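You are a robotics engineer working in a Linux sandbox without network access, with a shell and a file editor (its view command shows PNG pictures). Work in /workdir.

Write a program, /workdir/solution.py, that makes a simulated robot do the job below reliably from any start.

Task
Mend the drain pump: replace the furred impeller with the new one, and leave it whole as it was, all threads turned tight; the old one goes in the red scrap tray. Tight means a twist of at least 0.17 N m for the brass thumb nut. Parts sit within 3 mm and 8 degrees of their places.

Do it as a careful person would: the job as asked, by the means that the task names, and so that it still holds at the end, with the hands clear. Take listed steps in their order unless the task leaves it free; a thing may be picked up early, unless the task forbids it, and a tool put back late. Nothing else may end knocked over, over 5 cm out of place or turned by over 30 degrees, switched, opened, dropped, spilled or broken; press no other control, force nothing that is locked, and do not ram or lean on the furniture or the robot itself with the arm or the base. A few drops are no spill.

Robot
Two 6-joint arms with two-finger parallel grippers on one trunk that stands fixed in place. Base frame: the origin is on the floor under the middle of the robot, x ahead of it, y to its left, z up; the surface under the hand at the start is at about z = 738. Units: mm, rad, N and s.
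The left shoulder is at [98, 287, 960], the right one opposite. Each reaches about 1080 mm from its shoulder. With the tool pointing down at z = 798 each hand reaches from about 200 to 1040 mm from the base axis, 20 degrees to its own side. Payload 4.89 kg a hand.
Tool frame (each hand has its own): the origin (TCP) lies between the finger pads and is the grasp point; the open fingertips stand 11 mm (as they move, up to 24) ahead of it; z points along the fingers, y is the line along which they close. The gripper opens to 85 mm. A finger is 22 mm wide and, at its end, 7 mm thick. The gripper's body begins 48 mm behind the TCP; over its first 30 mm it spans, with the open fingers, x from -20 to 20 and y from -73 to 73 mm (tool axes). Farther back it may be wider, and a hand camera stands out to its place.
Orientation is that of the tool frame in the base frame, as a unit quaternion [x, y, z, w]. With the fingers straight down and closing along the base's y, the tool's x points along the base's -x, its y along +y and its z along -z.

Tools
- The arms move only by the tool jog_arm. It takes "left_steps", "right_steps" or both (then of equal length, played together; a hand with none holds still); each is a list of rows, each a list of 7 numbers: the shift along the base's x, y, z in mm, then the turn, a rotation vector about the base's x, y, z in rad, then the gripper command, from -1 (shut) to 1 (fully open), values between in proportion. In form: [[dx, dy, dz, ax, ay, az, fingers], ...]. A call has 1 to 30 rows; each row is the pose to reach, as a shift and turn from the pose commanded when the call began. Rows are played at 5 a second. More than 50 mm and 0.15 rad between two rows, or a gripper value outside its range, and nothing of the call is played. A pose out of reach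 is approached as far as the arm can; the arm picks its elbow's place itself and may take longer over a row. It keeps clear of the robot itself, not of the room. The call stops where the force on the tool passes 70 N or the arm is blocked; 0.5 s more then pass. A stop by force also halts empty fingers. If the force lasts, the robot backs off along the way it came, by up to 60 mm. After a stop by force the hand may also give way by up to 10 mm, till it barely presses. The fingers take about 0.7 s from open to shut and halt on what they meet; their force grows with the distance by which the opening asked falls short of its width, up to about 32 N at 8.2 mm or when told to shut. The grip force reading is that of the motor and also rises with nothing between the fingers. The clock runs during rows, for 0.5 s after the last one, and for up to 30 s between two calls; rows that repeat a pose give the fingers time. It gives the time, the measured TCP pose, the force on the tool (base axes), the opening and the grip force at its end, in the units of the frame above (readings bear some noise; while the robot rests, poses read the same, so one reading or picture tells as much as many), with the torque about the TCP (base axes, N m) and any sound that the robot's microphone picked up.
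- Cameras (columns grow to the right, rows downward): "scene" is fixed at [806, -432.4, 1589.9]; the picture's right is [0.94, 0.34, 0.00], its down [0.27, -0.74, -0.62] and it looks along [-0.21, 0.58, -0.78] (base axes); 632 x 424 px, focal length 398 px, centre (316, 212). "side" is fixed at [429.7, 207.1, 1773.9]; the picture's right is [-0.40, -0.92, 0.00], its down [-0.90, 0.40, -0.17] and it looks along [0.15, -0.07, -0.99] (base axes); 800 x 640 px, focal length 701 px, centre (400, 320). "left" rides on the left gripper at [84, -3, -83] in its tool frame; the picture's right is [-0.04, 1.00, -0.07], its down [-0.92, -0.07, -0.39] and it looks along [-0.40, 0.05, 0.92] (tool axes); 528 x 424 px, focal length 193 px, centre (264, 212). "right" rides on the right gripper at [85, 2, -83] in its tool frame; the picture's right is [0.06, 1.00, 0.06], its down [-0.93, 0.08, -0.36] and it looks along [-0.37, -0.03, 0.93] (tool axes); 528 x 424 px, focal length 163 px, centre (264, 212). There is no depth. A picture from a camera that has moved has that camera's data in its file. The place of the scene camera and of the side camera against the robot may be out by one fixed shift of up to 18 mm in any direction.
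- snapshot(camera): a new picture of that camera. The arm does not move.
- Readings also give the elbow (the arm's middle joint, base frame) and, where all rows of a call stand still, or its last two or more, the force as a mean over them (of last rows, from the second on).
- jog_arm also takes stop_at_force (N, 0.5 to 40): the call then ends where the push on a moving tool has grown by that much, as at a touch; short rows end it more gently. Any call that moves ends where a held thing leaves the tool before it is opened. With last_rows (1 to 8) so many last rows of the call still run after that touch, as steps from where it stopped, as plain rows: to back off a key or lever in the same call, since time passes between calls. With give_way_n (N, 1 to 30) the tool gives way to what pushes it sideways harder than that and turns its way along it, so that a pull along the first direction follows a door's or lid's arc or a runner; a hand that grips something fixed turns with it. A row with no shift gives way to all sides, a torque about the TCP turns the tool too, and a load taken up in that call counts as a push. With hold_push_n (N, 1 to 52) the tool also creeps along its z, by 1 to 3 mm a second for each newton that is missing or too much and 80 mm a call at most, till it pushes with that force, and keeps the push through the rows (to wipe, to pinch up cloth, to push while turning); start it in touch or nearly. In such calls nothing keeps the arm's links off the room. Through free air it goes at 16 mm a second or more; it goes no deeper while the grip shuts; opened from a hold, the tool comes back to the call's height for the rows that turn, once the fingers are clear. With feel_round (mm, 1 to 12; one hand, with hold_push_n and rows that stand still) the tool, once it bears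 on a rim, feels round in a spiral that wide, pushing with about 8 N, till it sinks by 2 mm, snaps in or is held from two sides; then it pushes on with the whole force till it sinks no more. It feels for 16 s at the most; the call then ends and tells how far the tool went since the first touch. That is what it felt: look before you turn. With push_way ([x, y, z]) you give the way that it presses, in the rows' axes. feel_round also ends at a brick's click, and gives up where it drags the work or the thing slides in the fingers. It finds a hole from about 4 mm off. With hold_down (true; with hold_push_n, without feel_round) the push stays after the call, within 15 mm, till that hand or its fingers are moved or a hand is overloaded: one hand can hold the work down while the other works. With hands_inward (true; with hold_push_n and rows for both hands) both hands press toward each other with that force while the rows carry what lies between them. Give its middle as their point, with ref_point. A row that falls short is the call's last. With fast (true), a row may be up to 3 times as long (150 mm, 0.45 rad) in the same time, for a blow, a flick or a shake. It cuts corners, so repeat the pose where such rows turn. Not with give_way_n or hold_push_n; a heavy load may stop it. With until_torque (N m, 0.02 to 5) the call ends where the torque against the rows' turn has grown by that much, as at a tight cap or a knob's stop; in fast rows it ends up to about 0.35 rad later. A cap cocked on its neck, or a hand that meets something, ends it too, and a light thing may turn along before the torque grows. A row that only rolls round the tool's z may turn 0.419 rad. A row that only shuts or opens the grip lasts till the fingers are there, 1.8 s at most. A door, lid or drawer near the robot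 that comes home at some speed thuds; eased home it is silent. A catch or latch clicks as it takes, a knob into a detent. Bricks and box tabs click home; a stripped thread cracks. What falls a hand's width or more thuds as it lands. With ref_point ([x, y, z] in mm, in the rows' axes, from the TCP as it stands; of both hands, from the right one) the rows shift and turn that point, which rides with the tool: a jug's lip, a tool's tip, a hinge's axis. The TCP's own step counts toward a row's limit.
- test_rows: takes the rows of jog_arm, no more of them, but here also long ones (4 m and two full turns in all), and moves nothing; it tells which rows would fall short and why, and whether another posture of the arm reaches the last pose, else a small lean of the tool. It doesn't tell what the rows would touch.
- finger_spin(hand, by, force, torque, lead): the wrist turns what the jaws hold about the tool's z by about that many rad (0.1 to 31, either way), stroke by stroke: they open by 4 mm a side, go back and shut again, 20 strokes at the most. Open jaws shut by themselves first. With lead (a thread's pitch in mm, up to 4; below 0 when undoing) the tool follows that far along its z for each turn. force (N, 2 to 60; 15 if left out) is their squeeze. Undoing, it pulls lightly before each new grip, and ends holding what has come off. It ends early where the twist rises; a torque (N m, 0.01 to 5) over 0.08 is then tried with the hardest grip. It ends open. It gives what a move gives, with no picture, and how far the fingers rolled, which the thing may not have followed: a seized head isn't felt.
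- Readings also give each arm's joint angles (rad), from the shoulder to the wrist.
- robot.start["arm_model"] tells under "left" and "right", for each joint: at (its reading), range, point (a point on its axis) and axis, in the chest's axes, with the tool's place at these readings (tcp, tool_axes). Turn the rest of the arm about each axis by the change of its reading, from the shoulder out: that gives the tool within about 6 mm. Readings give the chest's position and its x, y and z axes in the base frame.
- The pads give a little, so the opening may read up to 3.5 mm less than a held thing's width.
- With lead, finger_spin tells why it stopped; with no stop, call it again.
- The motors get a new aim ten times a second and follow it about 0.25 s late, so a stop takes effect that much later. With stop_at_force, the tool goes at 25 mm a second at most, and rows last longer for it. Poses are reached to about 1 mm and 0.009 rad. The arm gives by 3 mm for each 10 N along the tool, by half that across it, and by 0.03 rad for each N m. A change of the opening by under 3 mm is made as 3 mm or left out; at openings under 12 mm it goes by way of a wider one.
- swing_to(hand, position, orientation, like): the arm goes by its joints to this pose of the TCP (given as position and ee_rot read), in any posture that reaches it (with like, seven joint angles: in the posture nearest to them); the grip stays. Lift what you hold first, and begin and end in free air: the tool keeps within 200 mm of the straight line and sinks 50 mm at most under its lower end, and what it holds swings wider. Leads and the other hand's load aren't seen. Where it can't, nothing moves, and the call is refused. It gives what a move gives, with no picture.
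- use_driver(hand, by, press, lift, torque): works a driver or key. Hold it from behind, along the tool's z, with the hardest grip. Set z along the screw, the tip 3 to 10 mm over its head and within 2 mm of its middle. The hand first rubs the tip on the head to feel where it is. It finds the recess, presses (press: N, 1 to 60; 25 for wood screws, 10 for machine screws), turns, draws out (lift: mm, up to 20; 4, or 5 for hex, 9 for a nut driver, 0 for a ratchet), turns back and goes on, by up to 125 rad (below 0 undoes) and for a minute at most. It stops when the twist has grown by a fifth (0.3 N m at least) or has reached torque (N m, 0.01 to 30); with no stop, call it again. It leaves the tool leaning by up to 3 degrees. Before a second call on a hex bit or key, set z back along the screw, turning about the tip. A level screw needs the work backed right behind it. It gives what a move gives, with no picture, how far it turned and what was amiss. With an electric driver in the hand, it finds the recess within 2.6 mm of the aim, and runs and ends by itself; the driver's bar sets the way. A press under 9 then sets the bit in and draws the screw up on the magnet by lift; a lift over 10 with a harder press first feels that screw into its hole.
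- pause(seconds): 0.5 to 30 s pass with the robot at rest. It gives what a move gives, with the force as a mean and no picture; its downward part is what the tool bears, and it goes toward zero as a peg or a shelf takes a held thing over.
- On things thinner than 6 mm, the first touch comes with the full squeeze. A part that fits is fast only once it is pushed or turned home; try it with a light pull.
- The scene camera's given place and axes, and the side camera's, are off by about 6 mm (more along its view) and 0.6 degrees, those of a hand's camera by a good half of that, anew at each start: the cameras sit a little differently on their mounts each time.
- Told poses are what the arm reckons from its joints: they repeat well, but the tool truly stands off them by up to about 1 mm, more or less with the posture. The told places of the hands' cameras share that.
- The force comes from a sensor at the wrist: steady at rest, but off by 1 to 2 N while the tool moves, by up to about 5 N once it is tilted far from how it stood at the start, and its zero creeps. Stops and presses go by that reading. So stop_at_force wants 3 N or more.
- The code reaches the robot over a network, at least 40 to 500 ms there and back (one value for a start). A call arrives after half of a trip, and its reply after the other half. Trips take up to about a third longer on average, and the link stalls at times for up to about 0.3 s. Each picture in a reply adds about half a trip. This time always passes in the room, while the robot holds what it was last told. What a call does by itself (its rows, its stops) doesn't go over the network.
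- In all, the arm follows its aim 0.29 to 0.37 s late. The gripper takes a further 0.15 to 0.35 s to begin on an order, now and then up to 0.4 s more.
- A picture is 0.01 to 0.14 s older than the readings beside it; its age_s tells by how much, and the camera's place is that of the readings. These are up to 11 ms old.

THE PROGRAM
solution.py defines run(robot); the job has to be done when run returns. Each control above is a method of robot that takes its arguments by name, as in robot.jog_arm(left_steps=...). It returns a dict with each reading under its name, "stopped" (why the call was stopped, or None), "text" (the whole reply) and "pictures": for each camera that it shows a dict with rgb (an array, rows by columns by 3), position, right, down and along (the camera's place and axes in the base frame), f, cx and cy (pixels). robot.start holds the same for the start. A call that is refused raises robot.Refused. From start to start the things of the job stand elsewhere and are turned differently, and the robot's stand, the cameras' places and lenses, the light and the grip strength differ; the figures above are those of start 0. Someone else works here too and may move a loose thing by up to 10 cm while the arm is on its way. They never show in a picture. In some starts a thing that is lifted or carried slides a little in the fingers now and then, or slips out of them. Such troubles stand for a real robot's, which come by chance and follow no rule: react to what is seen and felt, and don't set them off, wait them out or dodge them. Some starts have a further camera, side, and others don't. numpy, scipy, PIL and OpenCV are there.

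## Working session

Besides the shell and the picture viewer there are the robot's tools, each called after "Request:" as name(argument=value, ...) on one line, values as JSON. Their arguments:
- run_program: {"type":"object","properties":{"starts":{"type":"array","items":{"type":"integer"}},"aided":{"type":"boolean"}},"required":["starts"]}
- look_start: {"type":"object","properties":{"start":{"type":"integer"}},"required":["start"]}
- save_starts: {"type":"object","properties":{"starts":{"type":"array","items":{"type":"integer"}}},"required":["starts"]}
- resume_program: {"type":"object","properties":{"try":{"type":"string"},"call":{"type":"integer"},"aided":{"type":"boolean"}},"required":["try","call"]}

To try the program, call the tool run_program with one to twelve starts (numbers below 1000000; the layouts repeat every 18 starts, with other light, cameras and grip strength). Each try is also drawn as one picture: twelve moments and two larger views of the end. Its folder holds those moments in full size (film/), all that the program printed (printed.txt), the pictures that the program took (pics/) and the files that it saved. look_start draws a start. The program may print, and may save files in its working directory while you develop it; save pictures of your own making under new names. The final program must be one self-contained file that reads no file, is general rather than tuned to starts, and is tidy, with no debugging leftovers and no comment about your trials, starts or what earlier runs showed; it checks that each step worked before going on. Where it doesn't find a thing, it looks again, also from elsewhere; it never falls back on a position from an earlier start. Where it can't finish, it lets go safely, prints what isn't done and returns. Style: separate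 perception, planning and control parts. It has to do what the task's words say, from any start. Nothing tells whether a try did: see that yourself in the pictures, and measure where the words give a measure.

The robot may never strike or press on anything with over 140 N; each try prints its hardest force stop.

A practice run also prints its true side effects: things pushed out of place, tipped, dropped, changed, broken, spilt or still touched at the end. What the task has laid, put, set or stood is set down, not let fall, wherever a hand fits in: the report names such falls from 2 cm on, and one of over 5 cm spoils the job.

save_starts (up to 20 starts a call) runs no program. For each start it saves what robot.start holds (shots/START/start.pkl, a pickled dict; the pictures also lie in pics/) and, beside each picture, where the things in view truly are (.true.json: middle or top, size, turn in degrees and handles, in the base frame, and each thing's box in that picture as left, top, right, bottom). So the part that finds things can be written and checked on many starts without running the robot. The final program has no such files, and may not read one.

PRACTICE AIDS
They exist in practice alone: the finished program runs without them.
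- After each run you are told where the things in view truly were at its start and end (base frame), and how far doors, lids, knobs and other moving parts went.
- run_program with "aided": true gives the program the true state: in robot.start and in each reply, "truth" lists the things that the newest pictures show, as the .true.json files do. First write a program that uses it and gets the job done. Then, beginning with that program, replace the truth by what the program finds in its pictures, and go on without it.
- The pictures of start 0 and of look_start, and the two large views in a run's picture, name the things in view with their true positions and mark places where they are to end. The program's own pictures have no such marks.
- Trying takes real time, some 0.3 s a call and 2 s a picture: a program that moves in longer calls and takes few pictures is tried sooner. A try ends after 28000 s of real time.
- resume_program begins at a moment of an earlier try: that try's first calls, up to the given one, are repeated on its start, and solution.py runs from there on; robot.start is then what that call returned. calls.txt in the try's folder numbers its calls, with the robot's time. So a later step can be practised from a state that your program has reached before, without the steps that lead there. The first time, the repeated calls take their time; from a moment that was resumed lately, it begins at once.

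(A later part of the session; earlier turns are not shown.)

```bash
cd /workdir/dev && cat src/f_job.py
```

```text
# ======================================================================================
# The job
# ======================================================================================

TIGHT = 0.17
TIGHTEN_TO = 0.30
BENCH_MIDDLE = np.array([680.0, 0.0, 0.0])
BENCH_RADIUS = 560.0
LOOKOUTS = ((680, 200, 1090), (640, -80, 1090), (560, 420, 1090), (760, 120, 1060))


class Handling:
    """Looking for things, taking them and putting them down, with one hand helping the other."""

    def __init__(self, robot):
        self.robot, self.scene = robot, Scene()
        self.hand, self.helper = Arm(robot, "left"), Arm(robot, "right")
        self.in_hand = None
        self.steadying = False
        self.pump_views = []

    # ----- getting about

    def cruise_height(self):
        hang = fingertip_reach(0)
        if self.scene.held:
            hang = max(hang, -self.scene.held.at(self.in_hand).lowest)
        return self.scene.skyline + 14 + hang

    def go(self, *waypoints, **options):
        try:
            self.hand.go(*waypoints, **options)
        finally:
            self.check_hold()

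    def travel(self, goal, opening=None):
        """Take the hand up, across and down to a pose."""
        hand, reach = self.hand, self.hand.reach
        height = max(self.cruise_height(), goal.p[2])
        up = reach.drawn_in(Pose(at_height(hand.aim.p, max(height, hand.aim.p[2])), hand.aim.R))
        across = reach.drawn_in(Pose(at_height(goal.p, height), goal.R))
        if up.p[2] > hand.aim.p[2] + 1:
            self.go(up, step=25)
        route = [across]
        if max(up.tilt, across.tilt) < 0.02 and abs(reach.wrist(across) - reach.wrist(up)) > 1.2:
            route.insert(0, reach.over(up.p, reach.wrist(across)))
        if length(goal.p - across.p) > 0.01:
            route.append(goal)
        self.go(*route, opening=opening)

    def withdraw(self, arm):
        """Take an empty hand up and to its own side."""
        rest = arm.reach.over(at_height(arm.reach.base + (430, 0, 0), 1080))
        lifted = Pose(at_height(arm.aim.p, max(arm.aim.p[2], self.scene.skyline + 90)), arm.aim.R)
        arm.go(arm.reach.drawn_in(lifted), rest)

    # ----- looking

    def look_around(self, point, wrists=(-1.0, 1.0), above=0.0):
        """Views from over a point, with the camera swung to its different sides."""
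        reach, views = self.hand.reach, []
        place = reach.drawn_in(Pose(at_height(point, self.cruise_height() + above))).p
        for wrist in sorted(wrists, reverse=bool(reach.wrist(self.hand.aim) > 0)):
            self.travel(reach.over(place, wrist), None if self.scene.held else 70)
            views.append(self.look())
        return views

    def look(self):
        view = self.hand.look()
        if self.scene.held:
            for corners in self.scene.held.at(self.in_hand).pieces():
                view.gripper.shape.solid(corners)
        return view

    def overviews(self):
        """Sets of views of the whole bench, each from somewhere else."""
        for x, y, z in LOOKOUTS:
            self.travel(self.hand.reach.over(np.array([x, y * self.hand.reach.side, z])),
                        None if self.scene.held else 85)
            yield [self.look(), View(self.robot.snapshot(camera="scene")["pictures"]["scene"])]

    def likely_places(self, thing):
        """Where to look for a thing: where it last was, then wherever something is like it."""
        if thing.pose is not None:
            yield thing.pose.p
        self.stop_steadying()
        guess, tried = self.scene.guess(thing, BENCH_MIDDLE), []
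        for views in self.overviews():
            for place in spots(guess, views, BENCH_RADIUS, 3, self.scene.others(thing, *self.scene.fitted)):
                if all(apart(place, other) > 80 for other in tried):
                    tried.append(place)
                    yield place

    def locate(self, thing):
        """Find a thing and measure it from right above. Gives the views."""
        def found(views, centre, radius):
            if thing is self.scene.motor:
                return self.scene.track_pump(views, centre, radius)
            return self.scene.find(thing, views, centre, radius)

        for place in self.likely_places(thing):
            views = self.look_around(place)
            if not found(views, place, 160):
                continue
            if apart(thing.pose.p, place) < 40:
                return views
            views = self.look_around(thing.pose.p)
            if found(views, thing.pose.p, 130):
                return views
        raise Setback(f"the {thing.name} can't be found")

    def locate_pump(self):
        self.pump_views = self.locate(self.scene.motor)

    # ----- holding

    def take(self, part):
        """Note that the shut fingers now carry this part."""
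        self.scene.held, self.in_hand = part, self.hand.pose.inverse() @ part.pose
        self.in_hand.p[1] = 0.0
        if part in self.scene.fitted:
            self.scene.fitted.remove(part)

    def check_hold(self):
        """Keep the held part's pose up to date, and notice if it has gone."""
        part = self.scene.held
        if part:
            part.pose = self.hand.pose @ self.in_hand
            if self.hand.opening < 0.5 * Hold(part).width:
                self.scene.held = None
                part.pose = self.scene.guess(part, part.pose.p).pose
                raise Setback(f"the {part.name} slipped out of the fingers")

    def check_grasp(self, view=None):
        """Look how the part sits in the fingers. True if it sits straight and deep enough."""
        part = self.scene.held
        seen = self.scene.see_held(view or self.hand.look())
        if seen is None:
            return False
        if (length(part.at(seen).middle - part.middle) > 1.8 or length(seen.lean - part.pose.lean) > 0.1
                or part.shape is HOUSING):
            part.pose, self.in_hand = seen, self.hand.pose.inverse() @ seen
        off = self.in_hand.apply(Hold(part).pinch * UP) - (Hold(part).grasp(0).inverse()).apply(Hold(part).pinch * UP)
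        return self.in_hand.tilt < 0.1 and abs(off[0]) < (1.5 if part.shape is NUT else 4) and abs(off[2]) < 3

    def reach_for(self, part, grasp, views):
        """Bring the open fingers round a part, with a last look on the way, and shut them."""
        hand, hold = self.hand, Hold(part)
        relative = part.pose.inverse() @ grasp
        self.travel(grasp @ Pose(25 * UP), hold.opening)
        if not self.scene.confirm(part, [*views, self.look()]):
            raise Setback(f"the {part.name} is no longer where it was seen")
        grasp = Pose((part.pose @ relative).p, grasp.R)
        hand.go(grasp @ Pose(22 * UP))
        if hand.feel(grasp.p - hand.aim.p, step=3, force=5) and length(grasp.p - hand.pose.p) > 2.5:
            raise Setback(f"the fingers met something on their way to the {part.name}")
        hand.rest()
        if not hand.shut_on(hold.width):
            raise Setback(f"the fingers missed the {part.name}")

    def fetch(self, part, goal=None):
        """End with a loose part sitting straight in the fingers, taking it anew if need be."""
        for _ in range(5):
            if self.scene.held is not part:
                views = self.locate(part)
                grasp = plan_grasp(self.hand.reach, part, self.scene.others(part), goal)
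                self.reach_for(part, grasp, views)
                self.take(part)
                self.go(self.hand.aim.shifted(25 * UP), step=10)
            if self.check_grasp():
                return
            self.park()
        raise Setback(f"the {part.name} won't sit straight in the fingers")

    def hand_for(self, point, yaw=None):
        """The hand's pose that has the held part upright at a point, by default with the wrist at ease."""
        if yaw is None:
            yaw = self.hand.reach.neutral_yaw(point) - self.in_hand.inverse().yaw
        return Pose.facing(point, yaw) @ self.in_hand.inverse()

    def lower(self, height, step=1.5):
        """Lower the held part until it touches, or its foot is at this height. True on a touch."""
        touched = self.hand.feel((height - self.scene.held.lowest) * UP, step)
        self.check_hold()
        return touched

    def release(self):
        """Open the fingers a little and draw them off the part."""
        part, self.scene.held = self.scene.held, None
        self.hand.open_to(Hold(part).opening if part else self.hand.opening + 10)
        self.hand.go(self.hand.aim @ Pose(25 * UP), step=10)

    def set_down(self, point):
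        part = self.scene.held
        goal = self.hand.reach.leant(self.hand_for(point), point, 70)
        goal = goal.shifted((point[2] - part.at(goal @ self.in_hand).lowest) * UP)
        self.travel(goal.shifted(60 * UP))
        if self.lower(point[2] + 10, step=5):
            raise Setback(f"something lies where the {part.name} was to go")
        if not self.lower(point[2] - BOARD_THICKNESS - 8):
            raise Setback(f"there is nothing under the {part.name} to set it on")
        self.release()

    def park(self):
        """Set the held part down on a bare spot."""
        scene, reach = self.scene, self.hand.reach
        wish = scene.motor.pose.p + (-30, 190 * reach.side, 0)
        self.set_down(plan_parking(reach, scene, wish, self.look_around(wish)))

    # ----- the helping hand

    def steady(self, force, on_plate=False):
        """Hold the pump down with the other hand."""
        helper, self.steadying = self.helper, True
        pose = plan_hold_down(helper.reach, self.scene.motor, on_plate)
        helper.go((pose @ Pose(110 * UP)).shifted(70 * UP), (pose @ Pose(30 * UP)).shifted(14 * UP),
                  opening=0)
        blocked = helper.feel(pose.p + 7 * UP - helper.aim.p, step=5, force=8)
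        helper.tare()
        if blocked or not helper.feel(-16 * UP, force=5):
            raise Setback("the other hand did not meet the pump where it was seen")
        helper.hold_down(force)
        if helper.push < force / 2:
            raise Setback("the other hand could not hold the pump down")

    def stop_steadying(self):
        if self.steadying:
            self.helper.lift_off()
            self.helper.go(self.helper.aim @ Pose(90 * UP))
            self.withdraw(self.helper)
            self.steadying = False


class Repair(Handling):
    """The steps of the job. Each looks afresh, so that it can be taken again after a setback."""

    def __init__(self, robot):
        super().__init__(robot)
        self.pump_shift = np.zeros(3)

    def steps(self):
        nuts = self.scene.nuts
        return [("find the pump", self.survey),
                ("measure the pump's height", self.touch_pump),
                ("find the scrap tray", self.locate, self.scene.tray),
                ("find the new impeller", self.locate, self.scene.new),
                ("bring the pump within reach", self.draw_pump_in),
                *((f"take off thumb nut {i + 1}", self.remove_nut, n) for i, n in enumerate(nuts)),
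                ("take off the housing", self.remove_housing),
                ("put the furred impeller in the scrap tray", self.scrap_old),
                ("fit the new impeller", self.fit_new),
                ("refit the housing", self.fit_housing),
                *((f"screw on thumb nut {i + 1}", self.fit_nut, n) for i, n in enumerate(nuts)),
                *((f"tighten thumb nut {i + 1}", self.tighten, n) for i, n in enumerate(nuts)),
                ("put the pump back in its place", self.return_pump),
                ("check the work", self.inspect)]

    # ----- getting ready

    def survey(self):
        scene, start = self.scene, self.robot.start
        first = [self.hand.view_from(start), self.helper.view_from(start), View(start["pictures"]["scene"])]
        self.withdraw(self.helper)
        for views in itertools.chain([first], self.overviews()):
            if not scene.sight_pump(views, BENCH_MIDDLE, BENCH_RADIUS):
                continue
            centre = scene.motor.pose.p
            if apart(centre, self.helper.reach.base) < apart(centre, self.hand.reach.base) - 80:
                self.hand, self.helper = self.helper, self.hand
                self.withdraw(self.helper)
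            high = self.look_around(centre, (-0.8, 0.8), above=100)
            if not scene.sight_pump(high, centre, 160):
                continue
            self.pump_views = self.look_around(scene.motor.pose.p, (-2.2, -0.75, 0.75, 2.2), above=10)
            if scene.calibrate(high + self.pump_views):
                return
        raise Setback("the pump can't be found")

    def touch_pump(self):
        """Touch the inlet's rim, so that seen heights and felt ones agree."""
        scene, hand = self.scene, self.hand
        self.locate_pump()
        rim = scene.housing.point(HOUSING_TOP * UP) + fingertip_reach(0) * UP
        self.travel(hand.reach.over(rim + 14 * UP), opening=19 * scene.motor.size)
        if not hand.feel(-28 * UP, step=1) or abs(hand.pose.p[2] - rim[2]) > 11:
            raise Setback("the pump's top is not where it was seen")
        error = hand.pose.p[2] - rim[2]
        hand.camera_error[2] += error
        scene.put_pump(scene.motor.pose.shifted(error * UP))
        self.locate_pump()

    def carry_pump(self, shift):
        """Move the closed pump by its inlet, barely off the board."""
        scene, hand = self.scene, self.hand
        self.stop_steadying()
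        self.locate_pump()
        before = scene.motor.pose.p
        grip = scene.housing.pose.p + Hold(scene.housing).grasp(0).p
        self.reach_for(scene.housing, hand.reach.over(grip), self.pump_views)
        hand.shift(10 * UP)
        hand.shift(shift, step=5)
        hand.shift(-10 * UP)
        self.release()
        scene.put_pump(scene.motor.pose.shifted(shift))
        self.locate_pump()
        self.pump_shift += scene.motor.pose.p - before

    def draw_pump_in(self):
        reach, motor = self.hand.reach, self.scene.motor
        for _ in range(3):
            far = at_height(motor.pose.p - 55 * reach.inward(motor.pose.p), self.cruise_height())
            if reach.excess(Pose(far)) < 0:
                return
            self.carry_pump((reach.excess(Pose(far)) + 10) * reach.inward(far))
        raise Setback("the pump is out of reach")

    def return_pump(self):
        self.stop_steadying()
        if length(self.pump_shift) > 10:
            self.carry_pump(-self.pump_shift)
        if length(self.pump_shift) > 10:
            raise Setback("the pump did not come along")

    def steady_base(self):
        self.locate_pump()
        if not self.steadying:
            self.draw_pump_in()
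            self.steady(15)
            self.locate_pump()

    # ----- taking it apart

    def grip_fitted_nut(self, nut, wrist):
        self.steady_base()
        grasp = self.hand.reach.over(nut.pose.p + Hold(nut).grasp(0).p, wrist)
        self.reach_for(nut, grasp, self.pump_views)

    def regrip(self, nut, wrist, place):
        hand, hold = self.hand, Hold(nut)
        hand.open_to(hold.opening)
        hand.go(hand.reach.over(place, hand.reach.wrist(hand.aim)), hand.reach.over(place, wrist))
        if not hand.shut_on(hold.width):
            raise Setback("the fingers missed the thumb nut")

    def is_fast(self):
        """Pull lightly on what the fingers hold. True if it stays where it is."""
        self.hand.shift(2.5 * UP)
        return self.hand.push < -2.2

    def remove_nut(self, nut):
        hand = self.hand
        if nut in self.scene.fitted:
            self.grip_fitted_nut(nut, -WRIST_LIMIT)
            place, in_hand = hand.aim.p, hand.pose.inverse() @ nut.pose
            rise = THREAD_PITCH * WRIST_LIMIT / np.pi
            for stroke in range(16):
                if stroke:
                    self.regrip(nut, -WRIST_LIMIT, place + min(stroke * rise, 6) * UP)
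                hand.roll_to(WRIST_LIMIT, rise)
                if not self.is_fast() and not self.is_fast():
                    break
            else:
                raise Setback("the thumb nut does not come off")
            nut.pose = hand.pose @ in_hand
            self.take(nut)
            self.go(hand.aim.shifted(12 * UP), step=4)
            self.check_grasp()
        elif self.scene.held is not nut:
            self.fetch(nut)
        self.park()

    def remove_housing(self):
        scene, hand, housing = self.scene, self.hand, self.scene.housing
        if housing in scene.fitted:
            self.locate_pump()
            grasp = hand.reach.over(housing.pose.p + Hold(housing).grasp(0).p)
            self.reach_for(housing, grasp, self.pump_views)
            hand.shift(8 * UP)
            if hand.push < -6:
                hand.shift(-8 * UP)
                raise Setback("the housing does not lift off")
            housing.pose = housing.pose.shifted(8 * UP)
            self.take(housing)
            self.go(hand.aim.shifted(25 * UP), step=4)
            self.check_grasp()
        elif scene.held is not housing:
            self.fetch(housing)
        self.park()

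    def pull_old(self):
        scene, hand, old = self.scene, self.hand, self.scene.old
        self.stop_steadying()
        old.pose = scene.seat(old)
        self.locate_pump()
        helper = plan_hold_down(self.helper.reach, scene.motor, on_plate=True)
        grasp = Pose.facing(scene.seat(old).p + Hold(old).grasp(0).p, bearing(helper.R[:, 2]))
        grasp = hand.reach.over(grasp.p, np.clip(hand.reach.wrist(grasp), -WRIST_LIMIT, WRIST_LIMIT))
        self.reach_for(old, grasp, self.pump_views)
        start, in_hand = hand.pose.p[2], hand.pose.inverse() @ old.pose
        self.steady(28, on_plate=True)
        for _ in range(5):
            hand.shift(6 * UP, step=1)
            if not hand.holds(Hold(old).width):
                raise Setback("the fingers slid off the furred impeller")
            if hand.push > -2.2 and hand.pose.p[2] > start + 10:
                break
        else:
            hand.shift((start - hand.aim.p[2]) * UP)
            raise Setback("the furred impeller does not come off")
        old.pose = hand.pose @ in_hand
        self.take(old)
        self.go(hand.aim.shifted(15 * UP), step=4)
        self.check_grasp()
        self.stop_steadying()

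    def in_tray(self):
        scene = self.scene
        views = self.locate(scene.tray)
        return (scene.find(scene.old, views, scene.tray.pose.p, TRAY_HALF)
                and abs(scene.tray.local(scene.old.middle)[:2]).max() < TRAY_HALF - DISC_RADIUS / 2)

    def scrap_old(self):
        scene = self.scene
        if scene.old in scene.fitted:
            self.pull_old()
        elif scene.held is not scene.old:
            if self.in_tray():
                return
            self.fetch(scene.old)
        self.locate(scene.tray)
        floor = scene.tray.point(TRAY_FLOOR * UP)
        self.set_down(floor + 8 * self.hand.reach.inward(floor))
        if not self.in_tray():
            raise Setback("the furred impeller is not in the tray")

    # ----- putting it together

    def thread_on(self, part, tips, within):
        """Lower the held part over the shaft or the studs, until it is within so much of its seat.

        tips is how far above its seat it first meets them.
        """
        scene, hand = self.scene, self.hand

        def over_seat(height):
            seat = scene.seat(part)
            if part.shape is NUT:
                pose = hand.reach.over(seat.p, WRIST_LIMIT)
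                return Pose(seat.p + height * UP - pose.R @ self.in_hand.p, pose.R)
            easy = (self.hand_for(seat.p) @ self.in_hand).yaw
            return self.hand_for(seat.p + height * UP, easy + wrap(seat.yaw - easy, part.shape.period))

        self.locate_pump()
        self.travel(over_seat(tips + 12))
        if not self.check_grasp():
            raise Setback(f"the {part.name} has slid in the fingers")
        self.go(over_seat(tips + 3), step=4)
        hand.tare()
        self.lower(scene.seat(part).p[2] - 4, step=1.2)
        if scene.gap(part) > within:
            hand.feel_round(3)
            self.check_hold()
        if scene.gap(part) > within:
            self.go(hand.aim.shifted(20 * UP), step=4)
            raise Setback(f"the {part.name} does not go on")

    def leave_fitted(self, part):
        self.check_hold()
        self.scene.fitted.append(part)
        self.scene.held = None

    def is_seated(self, part, views, within):
        seat = self.scene.seat(part)
        return (self.scene.confirm(part, views) and length(part.pose.p - seat.p) < within
                and (part.shape is not HOUSING or abs(wrap(part.pose.yaw - seat.yaw)) < 0.1))

    def check_seated(self, part):
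        self.locate_pump()
        if not self.is_seated(part, self.pump_views, 2.5):
            self.scene.fitted.remove(part)
            raise Setback(f"the {part.name} is not in its seat")

    def fit_new(self):
        hand, new = self.hand, self.scene.new
        if new not in self.scene.fitted:
            self.fetch(new)
            self.thread_on(new, tips=22, within=8)
            for force in (25, 48):
                hand.press(force)
                hand.relax()
                if self.is_fast():
                    break
            hand.press(12)
            hand.relax()
            self.leave_fitted(new)
            self.release()
        self.check_seated(new)

    def fit_housing(self):
        hand, housing = self.hand, self.scene.housing
        if housing not in self.scene.fitted:
            self.fetch(housing, self.scene.seat(housing))
            self.thread_on(housing, tips=28, within=4)
            hand.press(10)
            hand.relax()
            self.leave_fitted(housing)
            self.release()
        self.check_seated(housing)

    def start_nut(self, nut):
        """Set a nut on its stud and turn it until the thread has caught."""
        hand = self.hand
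        self.fetch(nut)
        self.thread_on(nut, tips=(STUD_TOP - NUT_SEAT) * nut.size, within=9)
        place = hand.pose.p
        for stroke in range(3):
            if stroke:
                hand.shift(-1.5 * UP)
                self.regrip(nut, WRIST_LIMIT, place)
            hand.shift(-1.5 * UP)
            hand.roll_to(-WRIST_LIMIT, -0.7, until_torque=0.15)
            hand.shift(1.5 * UP)
            if self.is_fast():
                hand.shift(-2.5 * UP)
                return self.leave_fitted(nut)
        self.go(hand.aim.shifted(15 * UP), step=4)
        raise Setback("the thumb nut's thread does not catch")

    def fit_nut(self, nut):
        scene, hand = self.scene, self.hand
        if nut in scene.fitted:
            self.grip_fitted_nut(nut, WRIST_LIMIT)
        else:
            if not self.steadying:
                self.steady_base()
            self.start_nut(nut)
        seated = scene.seat(nut).p[2] + Hold(nut).grasp(0).p[2]
        place, sink = hand.aim.p, THREAD_PITCH * WRIST_LIMIT / np.pi
        for stroke in range(14):
            height = max(place[2] - stroke * sink, seated + sink)
            self.regrip(nut, WRIST_LIMIT, at_height(place, height))
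            rise = np.clip(0.18 - hand.twist, 0.1, 0.2)
            if hand.roll_to(-WRIST_LIMIT, -sink, until_torque=float(rise)) and height < seated + 2.5:
                break
        else:
            raise Setback("the thumb nut does not run down")
        self.release()
        nut.pose = scene.seat(nut)

    def tighten(self, nut):
        """Turn a nut on in small steps until the wrist measures a safe margin over tight."""
        hand = self.hand
        self.grip_fitted_nut(nut, 2.0)
        for stroke in range(8):
            if stroke:
                self.regrip(nut, 2.0, hand.aim.p)
            for wrist in np.arange(1.85, -2.0, -0.15):
                hand.roll_to(wrist)
                if hand.twist >= TIGHTEN_TO:
                    print(f"thumb nut tightened to {hand.twist:.2f} N m")
                    return self.release()
        raise Setback("the thumb nut does not get tight")

    def inspect(self):
        self.locate_pump()
        for part in self.scene.outer_parts():
            if not self.is_seated(part, self.pump_views, 2.5):
                raise Setback(f"the {part.name} is not in its seat")
        self.scrap_old()

    # ----- seeing it through

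    def recover(self):
        """After a setback, free the hands from whatever they are not meant to carry."""
        if self.scene.held is None:
            self.release()
        self.stop_steadying()

    def attempt(self, action, *arguments):
        for _ in range(5):
            try:
                action(*arguments)
                return True
            except (Setback, self.robot.Refused) as setback:
                print(f"setback: {setback}")
                self.quietly(self.recover)
        return False

    def quietly(self, action, *arguments):
        try:
            action(*arguments)
        except (Setback, self.robot.Refused) as setback:
            print(f"setback: {setback}")

    def run(self):
        steps = self.steps()
        while steps and self.attempt(*steps[0][1:]):
            steps.pop(0)
        if self.scene.held:
            self.attempt(self.park)
        self.quietly(self.stop_steadying)
        self.attempt(self.withdraw, self.hand)
        if steps:
            print("not done: " + "; ".join(step[0] for step in steps))
        else:
            print("done: new impeller fitted, pump closed and tight, old impeller in the tray")


def run(robot):
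    Repair(robot).run()
```

```bash
cd /workdir/dev && cat src/a_geometry.py src/b_models.py
```

```text
"""Mend the drain pump: swap its furred impeller for the new one and close it up again.

The file has five parts: geometry, models of the things, perception, planning and control.
The job's steps at the end tie them together. Units are mm, rad, N and N m.
"""
import itertools

import cv2
import numpy as np
from scipy.spatial import ConvexHull
from scipy.spatial.transform import Rotation


class Setback(Exception):
    """A step did not work out; it may be tried again."""


# ======================================================================================
# Geometry
# ======================================================================================

UP = np.array([0.0, 0.0, 1.0])
FLAT = np.array([1.0, 1.0, 0.0])


def length(vectors):
    return np.linalg.norm(vectors, axis=-1)


def unit(vectors):
    return vectors / np.maximum(length(vectors), 1e-9)[..., None]


def apart(a, b):
    """Distance as seen from above."""
    return length((np.asarray(a) - b) * FLAT)


def at_height(point, z):
    return np.array([point[0], point[1], z], float)


def heading(angle):
    return np.array([np.cos(angle), np.sin(angle), 0.0])


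def bearing(vector):
    return np.arctan2(vector[1], vector[0])


def wrap(angle, period=2 * np.pi):
    return (angle + period / 2) % period - period / 2


def turn(vector):
    return Rotation.from_rotvec(vector).as_matrix()


def turn_vector(matrix):
    return Rotation.from_matrix(matrix).as_rotvec()


def lean_towards(axis):
    """The shortest turn, as a vector, that takes the vertical to this axis."""
    hinge = np.cross(UP, axis)
    angle = np.arctan2(length(hinge), axis[2])
    return angle * (unit(hinge) if length(hinge) > 1e-6 else heading(0.0))


def angles(count, period=2 * np.pi):
    return np.arange(count) * period / count


def circle(centre, radius, count):
    return np.asarray(centre, float) + radius * np.array([heading(a) for a in angles(count)])


def box(xs, ys, zs):
    return np.array(list(itertools.product(xs, ys, zs)), float)


class Pose:
    """A position p and a rotation matrix R."""

    def __init__(self, p, R=None):
        self.p = np.array(p, float)
        self.R = np.eye(3) if R is None else np.array(R, float)

    @classmethod
    def facing(cls, p, yaw, lean=(0.0, 0.0, 0.0)):
        return cls(p, turn(lean) @ turn(yaw * UP))

    def __matmul__(self, other):
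        return Pose(self.apply(other.p), self.R @ other.R)

    def apply(self, points):
        return np.asarray(points) @ self.R.T + self.p

    def inverse(self):
        return Pose(-self.R.T @ self.p, self.R.T)

    def shifted(self, shift):
        return Pose(self.p + shift, self.R)

    @property
    def lean(self):
        return lean_towards(self.R[:, 2])

    @property
    def tilt(self):
        return length(self.lean)

    @property
    def yaw(self):
        return bearing(turn(-self.lean) @ self.R[:, 0])


# ======================================================================================
# Models: nominal sizes, each in its thing's own frame with the origin under its middle.
# The pump's parts share one size factor, which is measured.
# ======================================================================================

TABLE_Z = 738.0
BOARD_THICKNESS = 11.0

BASE_HALF_X = 79.0
BASE_HALF_Y = 65.0
BASE_TOP = 17.4
PLATE_TOP = 66.0
PLATE_CIRCLE = 40.7
PLATE_CORNER = 20.3
SEAL_INNER = 23.1
SEAL_OUTER = 25.9
STUD_CIRCLE = 46.3
STUD_ANGLES = np.radians([90, 210, 330])
STUD_TOP = 109.0
HOUSING_SEAT = 66.7
IMPELLER_SEAT = 69.0
NUT_SEAT = 96.4

HOUSING_RADIUS = 26.5
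HOUSING_SHOULDER = 28.2
HOUSING_TOP = 50.8
INLET_RADIUS = 15.0
INLET_BORE = 11.9
EAR_RADIUS = 8.5
EAR_TOP = 29.8
ARM_HALF = 6.6
OUTLET_RADIUS = 10.4
OUTLET_HEIGHT = 15.2
OUTLET_END = 55.0

NUT_RADIUS = 11.5
NUT_COLLAR = 6.5
NUT_TOP = 16.4
NUT_BORE = 2.0
THREAD_PITCH = 0.8

DISC_RADIUS = 19.6
DISC_TOP = 2.3
VANE_TOP = 12.5
VANE_HALF = 1.2
HUB_RADIUS = 6.4
HUB_FACE = 5.9
HUB_TOP = 23.4

TRAY_HALF = 55.0
TRAY_FLOOR = 4.0
TRAY_TOP = 26.0

GREY = (-1.0, 0.0, 1.0)
BRASS = (0.5, 0.5, -1.0)
RED = (1.0, -1.0, 0.0)
DARK = (-1.0, 0.0, 0.0)


class Shape:
    """Samples of a thing's edges, and convex solids that hide what lies behind them.

    From afar the thing is a spot of some colour, radius and height. It looks the same
    again after a turn by its period (0 for a round thing).
    """

    def __init__(self, colour=None, radius=0.0, height=0.0, period=2 * np.pi):
        self.colour, self.radius, self.height, self.period = colour, radius, height, period
        self.points = np.zeros((0, 3))
        self.tangents = np.zeros((0, 3))
        self.girths = np.zeros(0)
        self.solids = []
        self.pieces = []

    @property
    def corners(self):
        return np.vstack(self.pieces)

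    def edges(self, points, tangents, girth=0.0):
        self.points = np.vstack([self.points, points])
        self.tangents = np.vstack([self.tangents, np.broadcast_to(unit(tangents), points.shape)])
        self.girths = np.append(self.girths, np.full(len(points), girth))

    def ring(self, centre, radius, spacing=2.5):
        points = circle(centre, radius, max(12, round(2 * np.pi * radius / spacing)))
        self.edges(points, np.cross(UP, points - centre))

    def line(self, start, end, spacing=2.5, girth=0.0):
        along = np.subtract(end, start).astype(float)
        count = max(1, round(length(along) / spacing))
        self.edges(start + np.outer((np.arange(count) + 0.5) / count, along), along, girth)

    def rod(self, start, end, radius, spacing=2.5):
        """The two outlines of a round bar; where they lie depends on the viewer."""
        self.line(start, end, spacing, radius)
        self.line(start, end, spacing, -radius)

    def solid(self, corners):
        self.solids.append(np.unique(ConvexHull(corners).equations.round(5), axis=0))
        self.pieces.append(np.asarray(corners, float))

    def drum(self, centre, radius, bottom, top):
        self.solid(np.vstack([circle(at_height(centre, z), radius, 16) for z in (bottom, top)]))

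    def hides(self, points, eye):
        """Which of the points can't be seen from the eye, all in the shape's frame."""
        hidden = np.zeros(len(points), bool)
        for planes in self.solids:
            room = -(points @ planes[:, :3].T + planes[:, 3] + 0.2)
            rate = (eye - points) @ planes[:, :3].T
            crossing = room / np.where(rate == 0, 1e-9, rate)
            enter = np.where(rate < 0, crossing, 0).max(axis=1)
            leave = np.where(rate >= 0, crossing, 1).min(axis=1)
            hidden |= enter < leave
        return hidden

    def clearance(self, points):
        """A lower bound on the distance between the points and the solids."""
        return min((points @ planes[:, :3].T + planes[:, 3]).max(axis=1).min()
                   for planes in self.solids)

    def joined(self, *parts):
        """This shape with others, each given as (shape, place), fitted to it."""
        whole = Shape(self.colour, self.radius, self.height, self.period)
        for shape, place in ((self, np.zeros(3)),) + parts:
            whole.edges(shape.points + place, shape.tangents, shape.girths)
            whole.solids += [np.column_stack([s[:, :3], s[:, 3] - s[:, :3] @ place])
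                             for s in shape.solids]
            whole.pieces += [corners + place for corners in shape.pieces]
        return whole


def stud_place(stud, z):
    return STUD_CIRCLE * heading(STUD_ANGLES[stud]) + z * UP


def motor_shape():
    shape = Shape(GREY, 45.0, PLATE_TOP + 12)
    x, y = BASE_HALF_X, BASE_HALF_Y
    corners = np.array([[x, y, BASE_TOP], [-x, y, BASE_TOP], [-x, -y, BASE_TOP], [x, -y, BASE_TOP]])
    for i in range(4):
        shape.line(corners[i - 1], corners[i], 8.0)
    shape.solid(box((-x, x), (-y, y), (0, BASE_TOP)))
    shape.solid(box((-50, 50), (-30, 30), (BASE_TOP, 42)))
    shape.solid(box((-24, 24), (-48, 30), (BASE_TOP, 58)))
    lobes = [PLATE_CIRCLE * heading(angle) + PLATE_TOP * UP for angle in STUD_ANGLES]
    for stud, angle in enumerate(STUD_ANGLES):
        side = PLATE_CORNER * heading(angle - np.pi / 3)
        shape.line(lobes[stud - 1] + side, lobes[stud] + side, 3.0)
        spokes = np.array([heading(angle + a) for a in np.linspace(-0.95, 0.95, 14)])
        shape.edges(lobes[stud] + PLATE_CORNER * spokes, np.cross(UP, spokes))
        shape.drum(stud_place(stud, 0), 3.5, PLATE_TOP, STUD_TOP)
    shape.solid(np.vstack([circle(lobe - below * UP, PLATE_CORNER, 12)
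                           for lobe in lobes for below in (0, 3)]))
    for radius in (SEAL_INNER, SEAL_OUTER):
        shape.ring(PLATE_TOP * UP, radius, 4.0)
    return shape


def housing_shape():
    shape = Shape(GREY, 28.0, HOUSING_SHOULDER)
    shape.ring(HOUSING_TOP * UP, INLET_BORE, 1.5)
    shape.ring(HOUSING_TOP * UP, INLET_RADIUS, 4.0)
    shape.ring(HOUSING_SHOULDER * UP, HOUSING_RADIUS, 4.0)
    shape.drum(UP, INLET_RADIUS, HOUSING_SHOULDER, HOUSING_TOP)
    shape.drum(UP, HOUSING_RADIUS, 0, HOUSING_SHOULDER)
    for stud, angle in enumerate(STUD_ANGLES):
        ear, out = stud_place(stud, EAR_TOP), heading(angle)
        side = ARM_HALF * np.cross(UP, out)
        spokes = np.array([heading(angle + a) for a in np.linspace(-2.1, 2.1, 18)])
        shape.edges(ear + EAR_RADIUS * spokes, np.cross(UP, spokes))
        shape.drum(ear, EAR_RADIUS, EAR_TOP - 5, EAR_TOP)
        ends = [ear - back * out + way * side for way in (-1, 1) for back in (7, 20)]
        shape.line(*ends[:2])
        shape.line(*ends[2:])
        shape.solid(np.vstack([ends, ends - 5 * UP]))
    r, z = OUTLET_RADIUS, OUTLET_HEIGHT
    shape.rod((0, -HOUSING_RADIUS - 2, z), (0, 2 - OUTLET_END, z), r, 2.0)
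    shape.solid([(r * np.cos(a), y, z + r * np.sin(a)) for a in angles(12) for y in (0, -OUTLET_END)])
    return shape


def nut_shape():
    shape = Shape(BRASS, NUT_RADIUS, NUT_TOP - 5, period=0.0)
    shape.ring(NUT_TOP * UP, NUT_RADIUS, 2.0)
    shape.ring(NUT_TOP * UP, NUT_BORE, 1.0)
    shape.ring(NUT_COLLAR * UP, NUT_RADIUS)
    shape.ring(0 * UP, NUT_BORE, 1.0)
    shape.rod(NUT_COLLAR * UP, NUT_TOP * UP, NUT_RADIUS, 4.0)
    shape.drum(UP, NUT_RADIUS, NUT_COLLAR, NUT_TOP)
    shape.drum(UP, NUT_RADIUS / 2, 0, NUT_COLLAR)
    return shape


def impeller_shape(colour):
    shape = Shape(colour, DISC_RADIUS, VANE_TOP / 2, period=np.pi / 2)
    shape.ring(DISC_TOP * UP, DISC_RADIUS, 2.0)
    shape.ring(HUB_TOP * UP, HUB_FACE, 2.0)
    shape.rod(VANE_TOP * UP, HUB_TOP * UP, HUB_RADIUS, 4.0)
    shape.drum(UP, DISC_RADIUS, 0, DISC_TOP)
    shape.drum(UP, HUB_RADIUS, DISC_TOP, HUB_TOP)
    for angle in angles(4):
        vane = box((HUB_RADIUS + 1, DISC_RADIUS - 1), (-VANE_HALF, VANE_HALF), (DISC_TOP, VANE_TOP))
        vane = vane @ turn(angle * UP).T
        shape.line(vane[1], vane[5])
        shape.line(vane[3], vane[7])
        shape.solid(vane)
    return shape


def tray_shape():
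    shape = Shape(RED, TRAY_HALF, TRAY_TOP / 2, period=np.pi / 2)
    for angle in angles(4):
        wall = box((TRAY_HALF - 3, TRAY_HALF), (8 - TRAY_HALF, TRAY_HALF - 8), (0, TRAY_TOP))
        wall = wall @ turn(angle * UP).T
        shape.line(wall[5], wall[7], 4.0)
        shape.line(wall[1], wall[3], 12.0)
        shape.solid(wall)
    shape.solid(box((-TRAY_HALF, TRAY_HALF), (-TRAY_HALF, TRAY_HALF), (0, TRAY_FLOOR)))
    return shape


def fingertip_reach(opening):
    """How far the fingertips stand ahead of the TCP."""
    return np.interp(opening, (0, 26, 32, 40, 50, 70, 85), (24, 24, 23.3, 22.5, 20.9, 16.5, 11))


def gripper_shape(opening):
    """The fingers, their links and the palm, in the hand's frame.

    That is the tool frame turned over: z points from the fingertips to the wrist, and the
    camera sits on the side of -x.
    """
    shape, gap, tip = Shape(), opening / 2, -fingertip_reach(opening)
    for side in (-1, 1):
        pad = box((-11.5, 11.5), (gap, gap + 8), (tip, tip + 40))
        link = np.vstack([box((-9, 9), (gap + 6, gap + 15), (tip + 14,)),
                          box((-20, 20), (gap + 3, gap + 25), (tip + 45,)),
                          box((-20, 20), (8, 63 + gap / 4), (82,))])
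        shape.solid(pad * (1, side, 1))
        shape.solid(link * (1, side, 1))
    shape.solid(box((-22, 22), (-45, 45), (55, 130)))
    return shape


MOTOR = motor_shape()
HOUSING = housing_shape()
NUT = nut_shape()
NEW_IMPELLER = impeller_shape(GREY)
OLD_IMPELLER = impeller_shape(DARK)
TRAY = tray_shape()


class Thing:
    """A thing of the job: its shape, its size factor and where it was last known to be."""

    def __init__(self, name, shape, pose=None, size=1.0):
        self.name, self.shape, self.pose, self.size = name, shape, pose, size

    def at(self, pose):
        return Thing(self.name, self.shape, pose, self.size)

    def point(self, local):
        return self.pose.apply(self.size * np.asarray(local))

    def local(self, points):
        return self.pose.inverse().apply(points) / self.size

    @property
    def middle(self):
        return self.point(self.shape.height * UP)

    @property
    def corners(self):
        return self.point(self.shape.corners)

    @property
    def lowest(self):
        return self.corners[:, 2].min()

    def pieces(self):
        return [self.point(corners) for corners in self.shape.pieces]

    def outline(self, eye):
        """Edge points and their tangents in the base frame, for a viewer at eye."""
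        points, tangents = self.point(self.shape.points), self.shape.tangents @ self.pose.R.T
        across = unit(np.cross(tangents, eye - points))
        return points + self.size * self.shape.girths[:, None] * across, tangents

    def hides(self, points, eye):
        return self.shape.hides(self.local(points), self.local(eye))

    def clearance(self, points):
        return self.size * self.shape.clearance(self.local(points))
```

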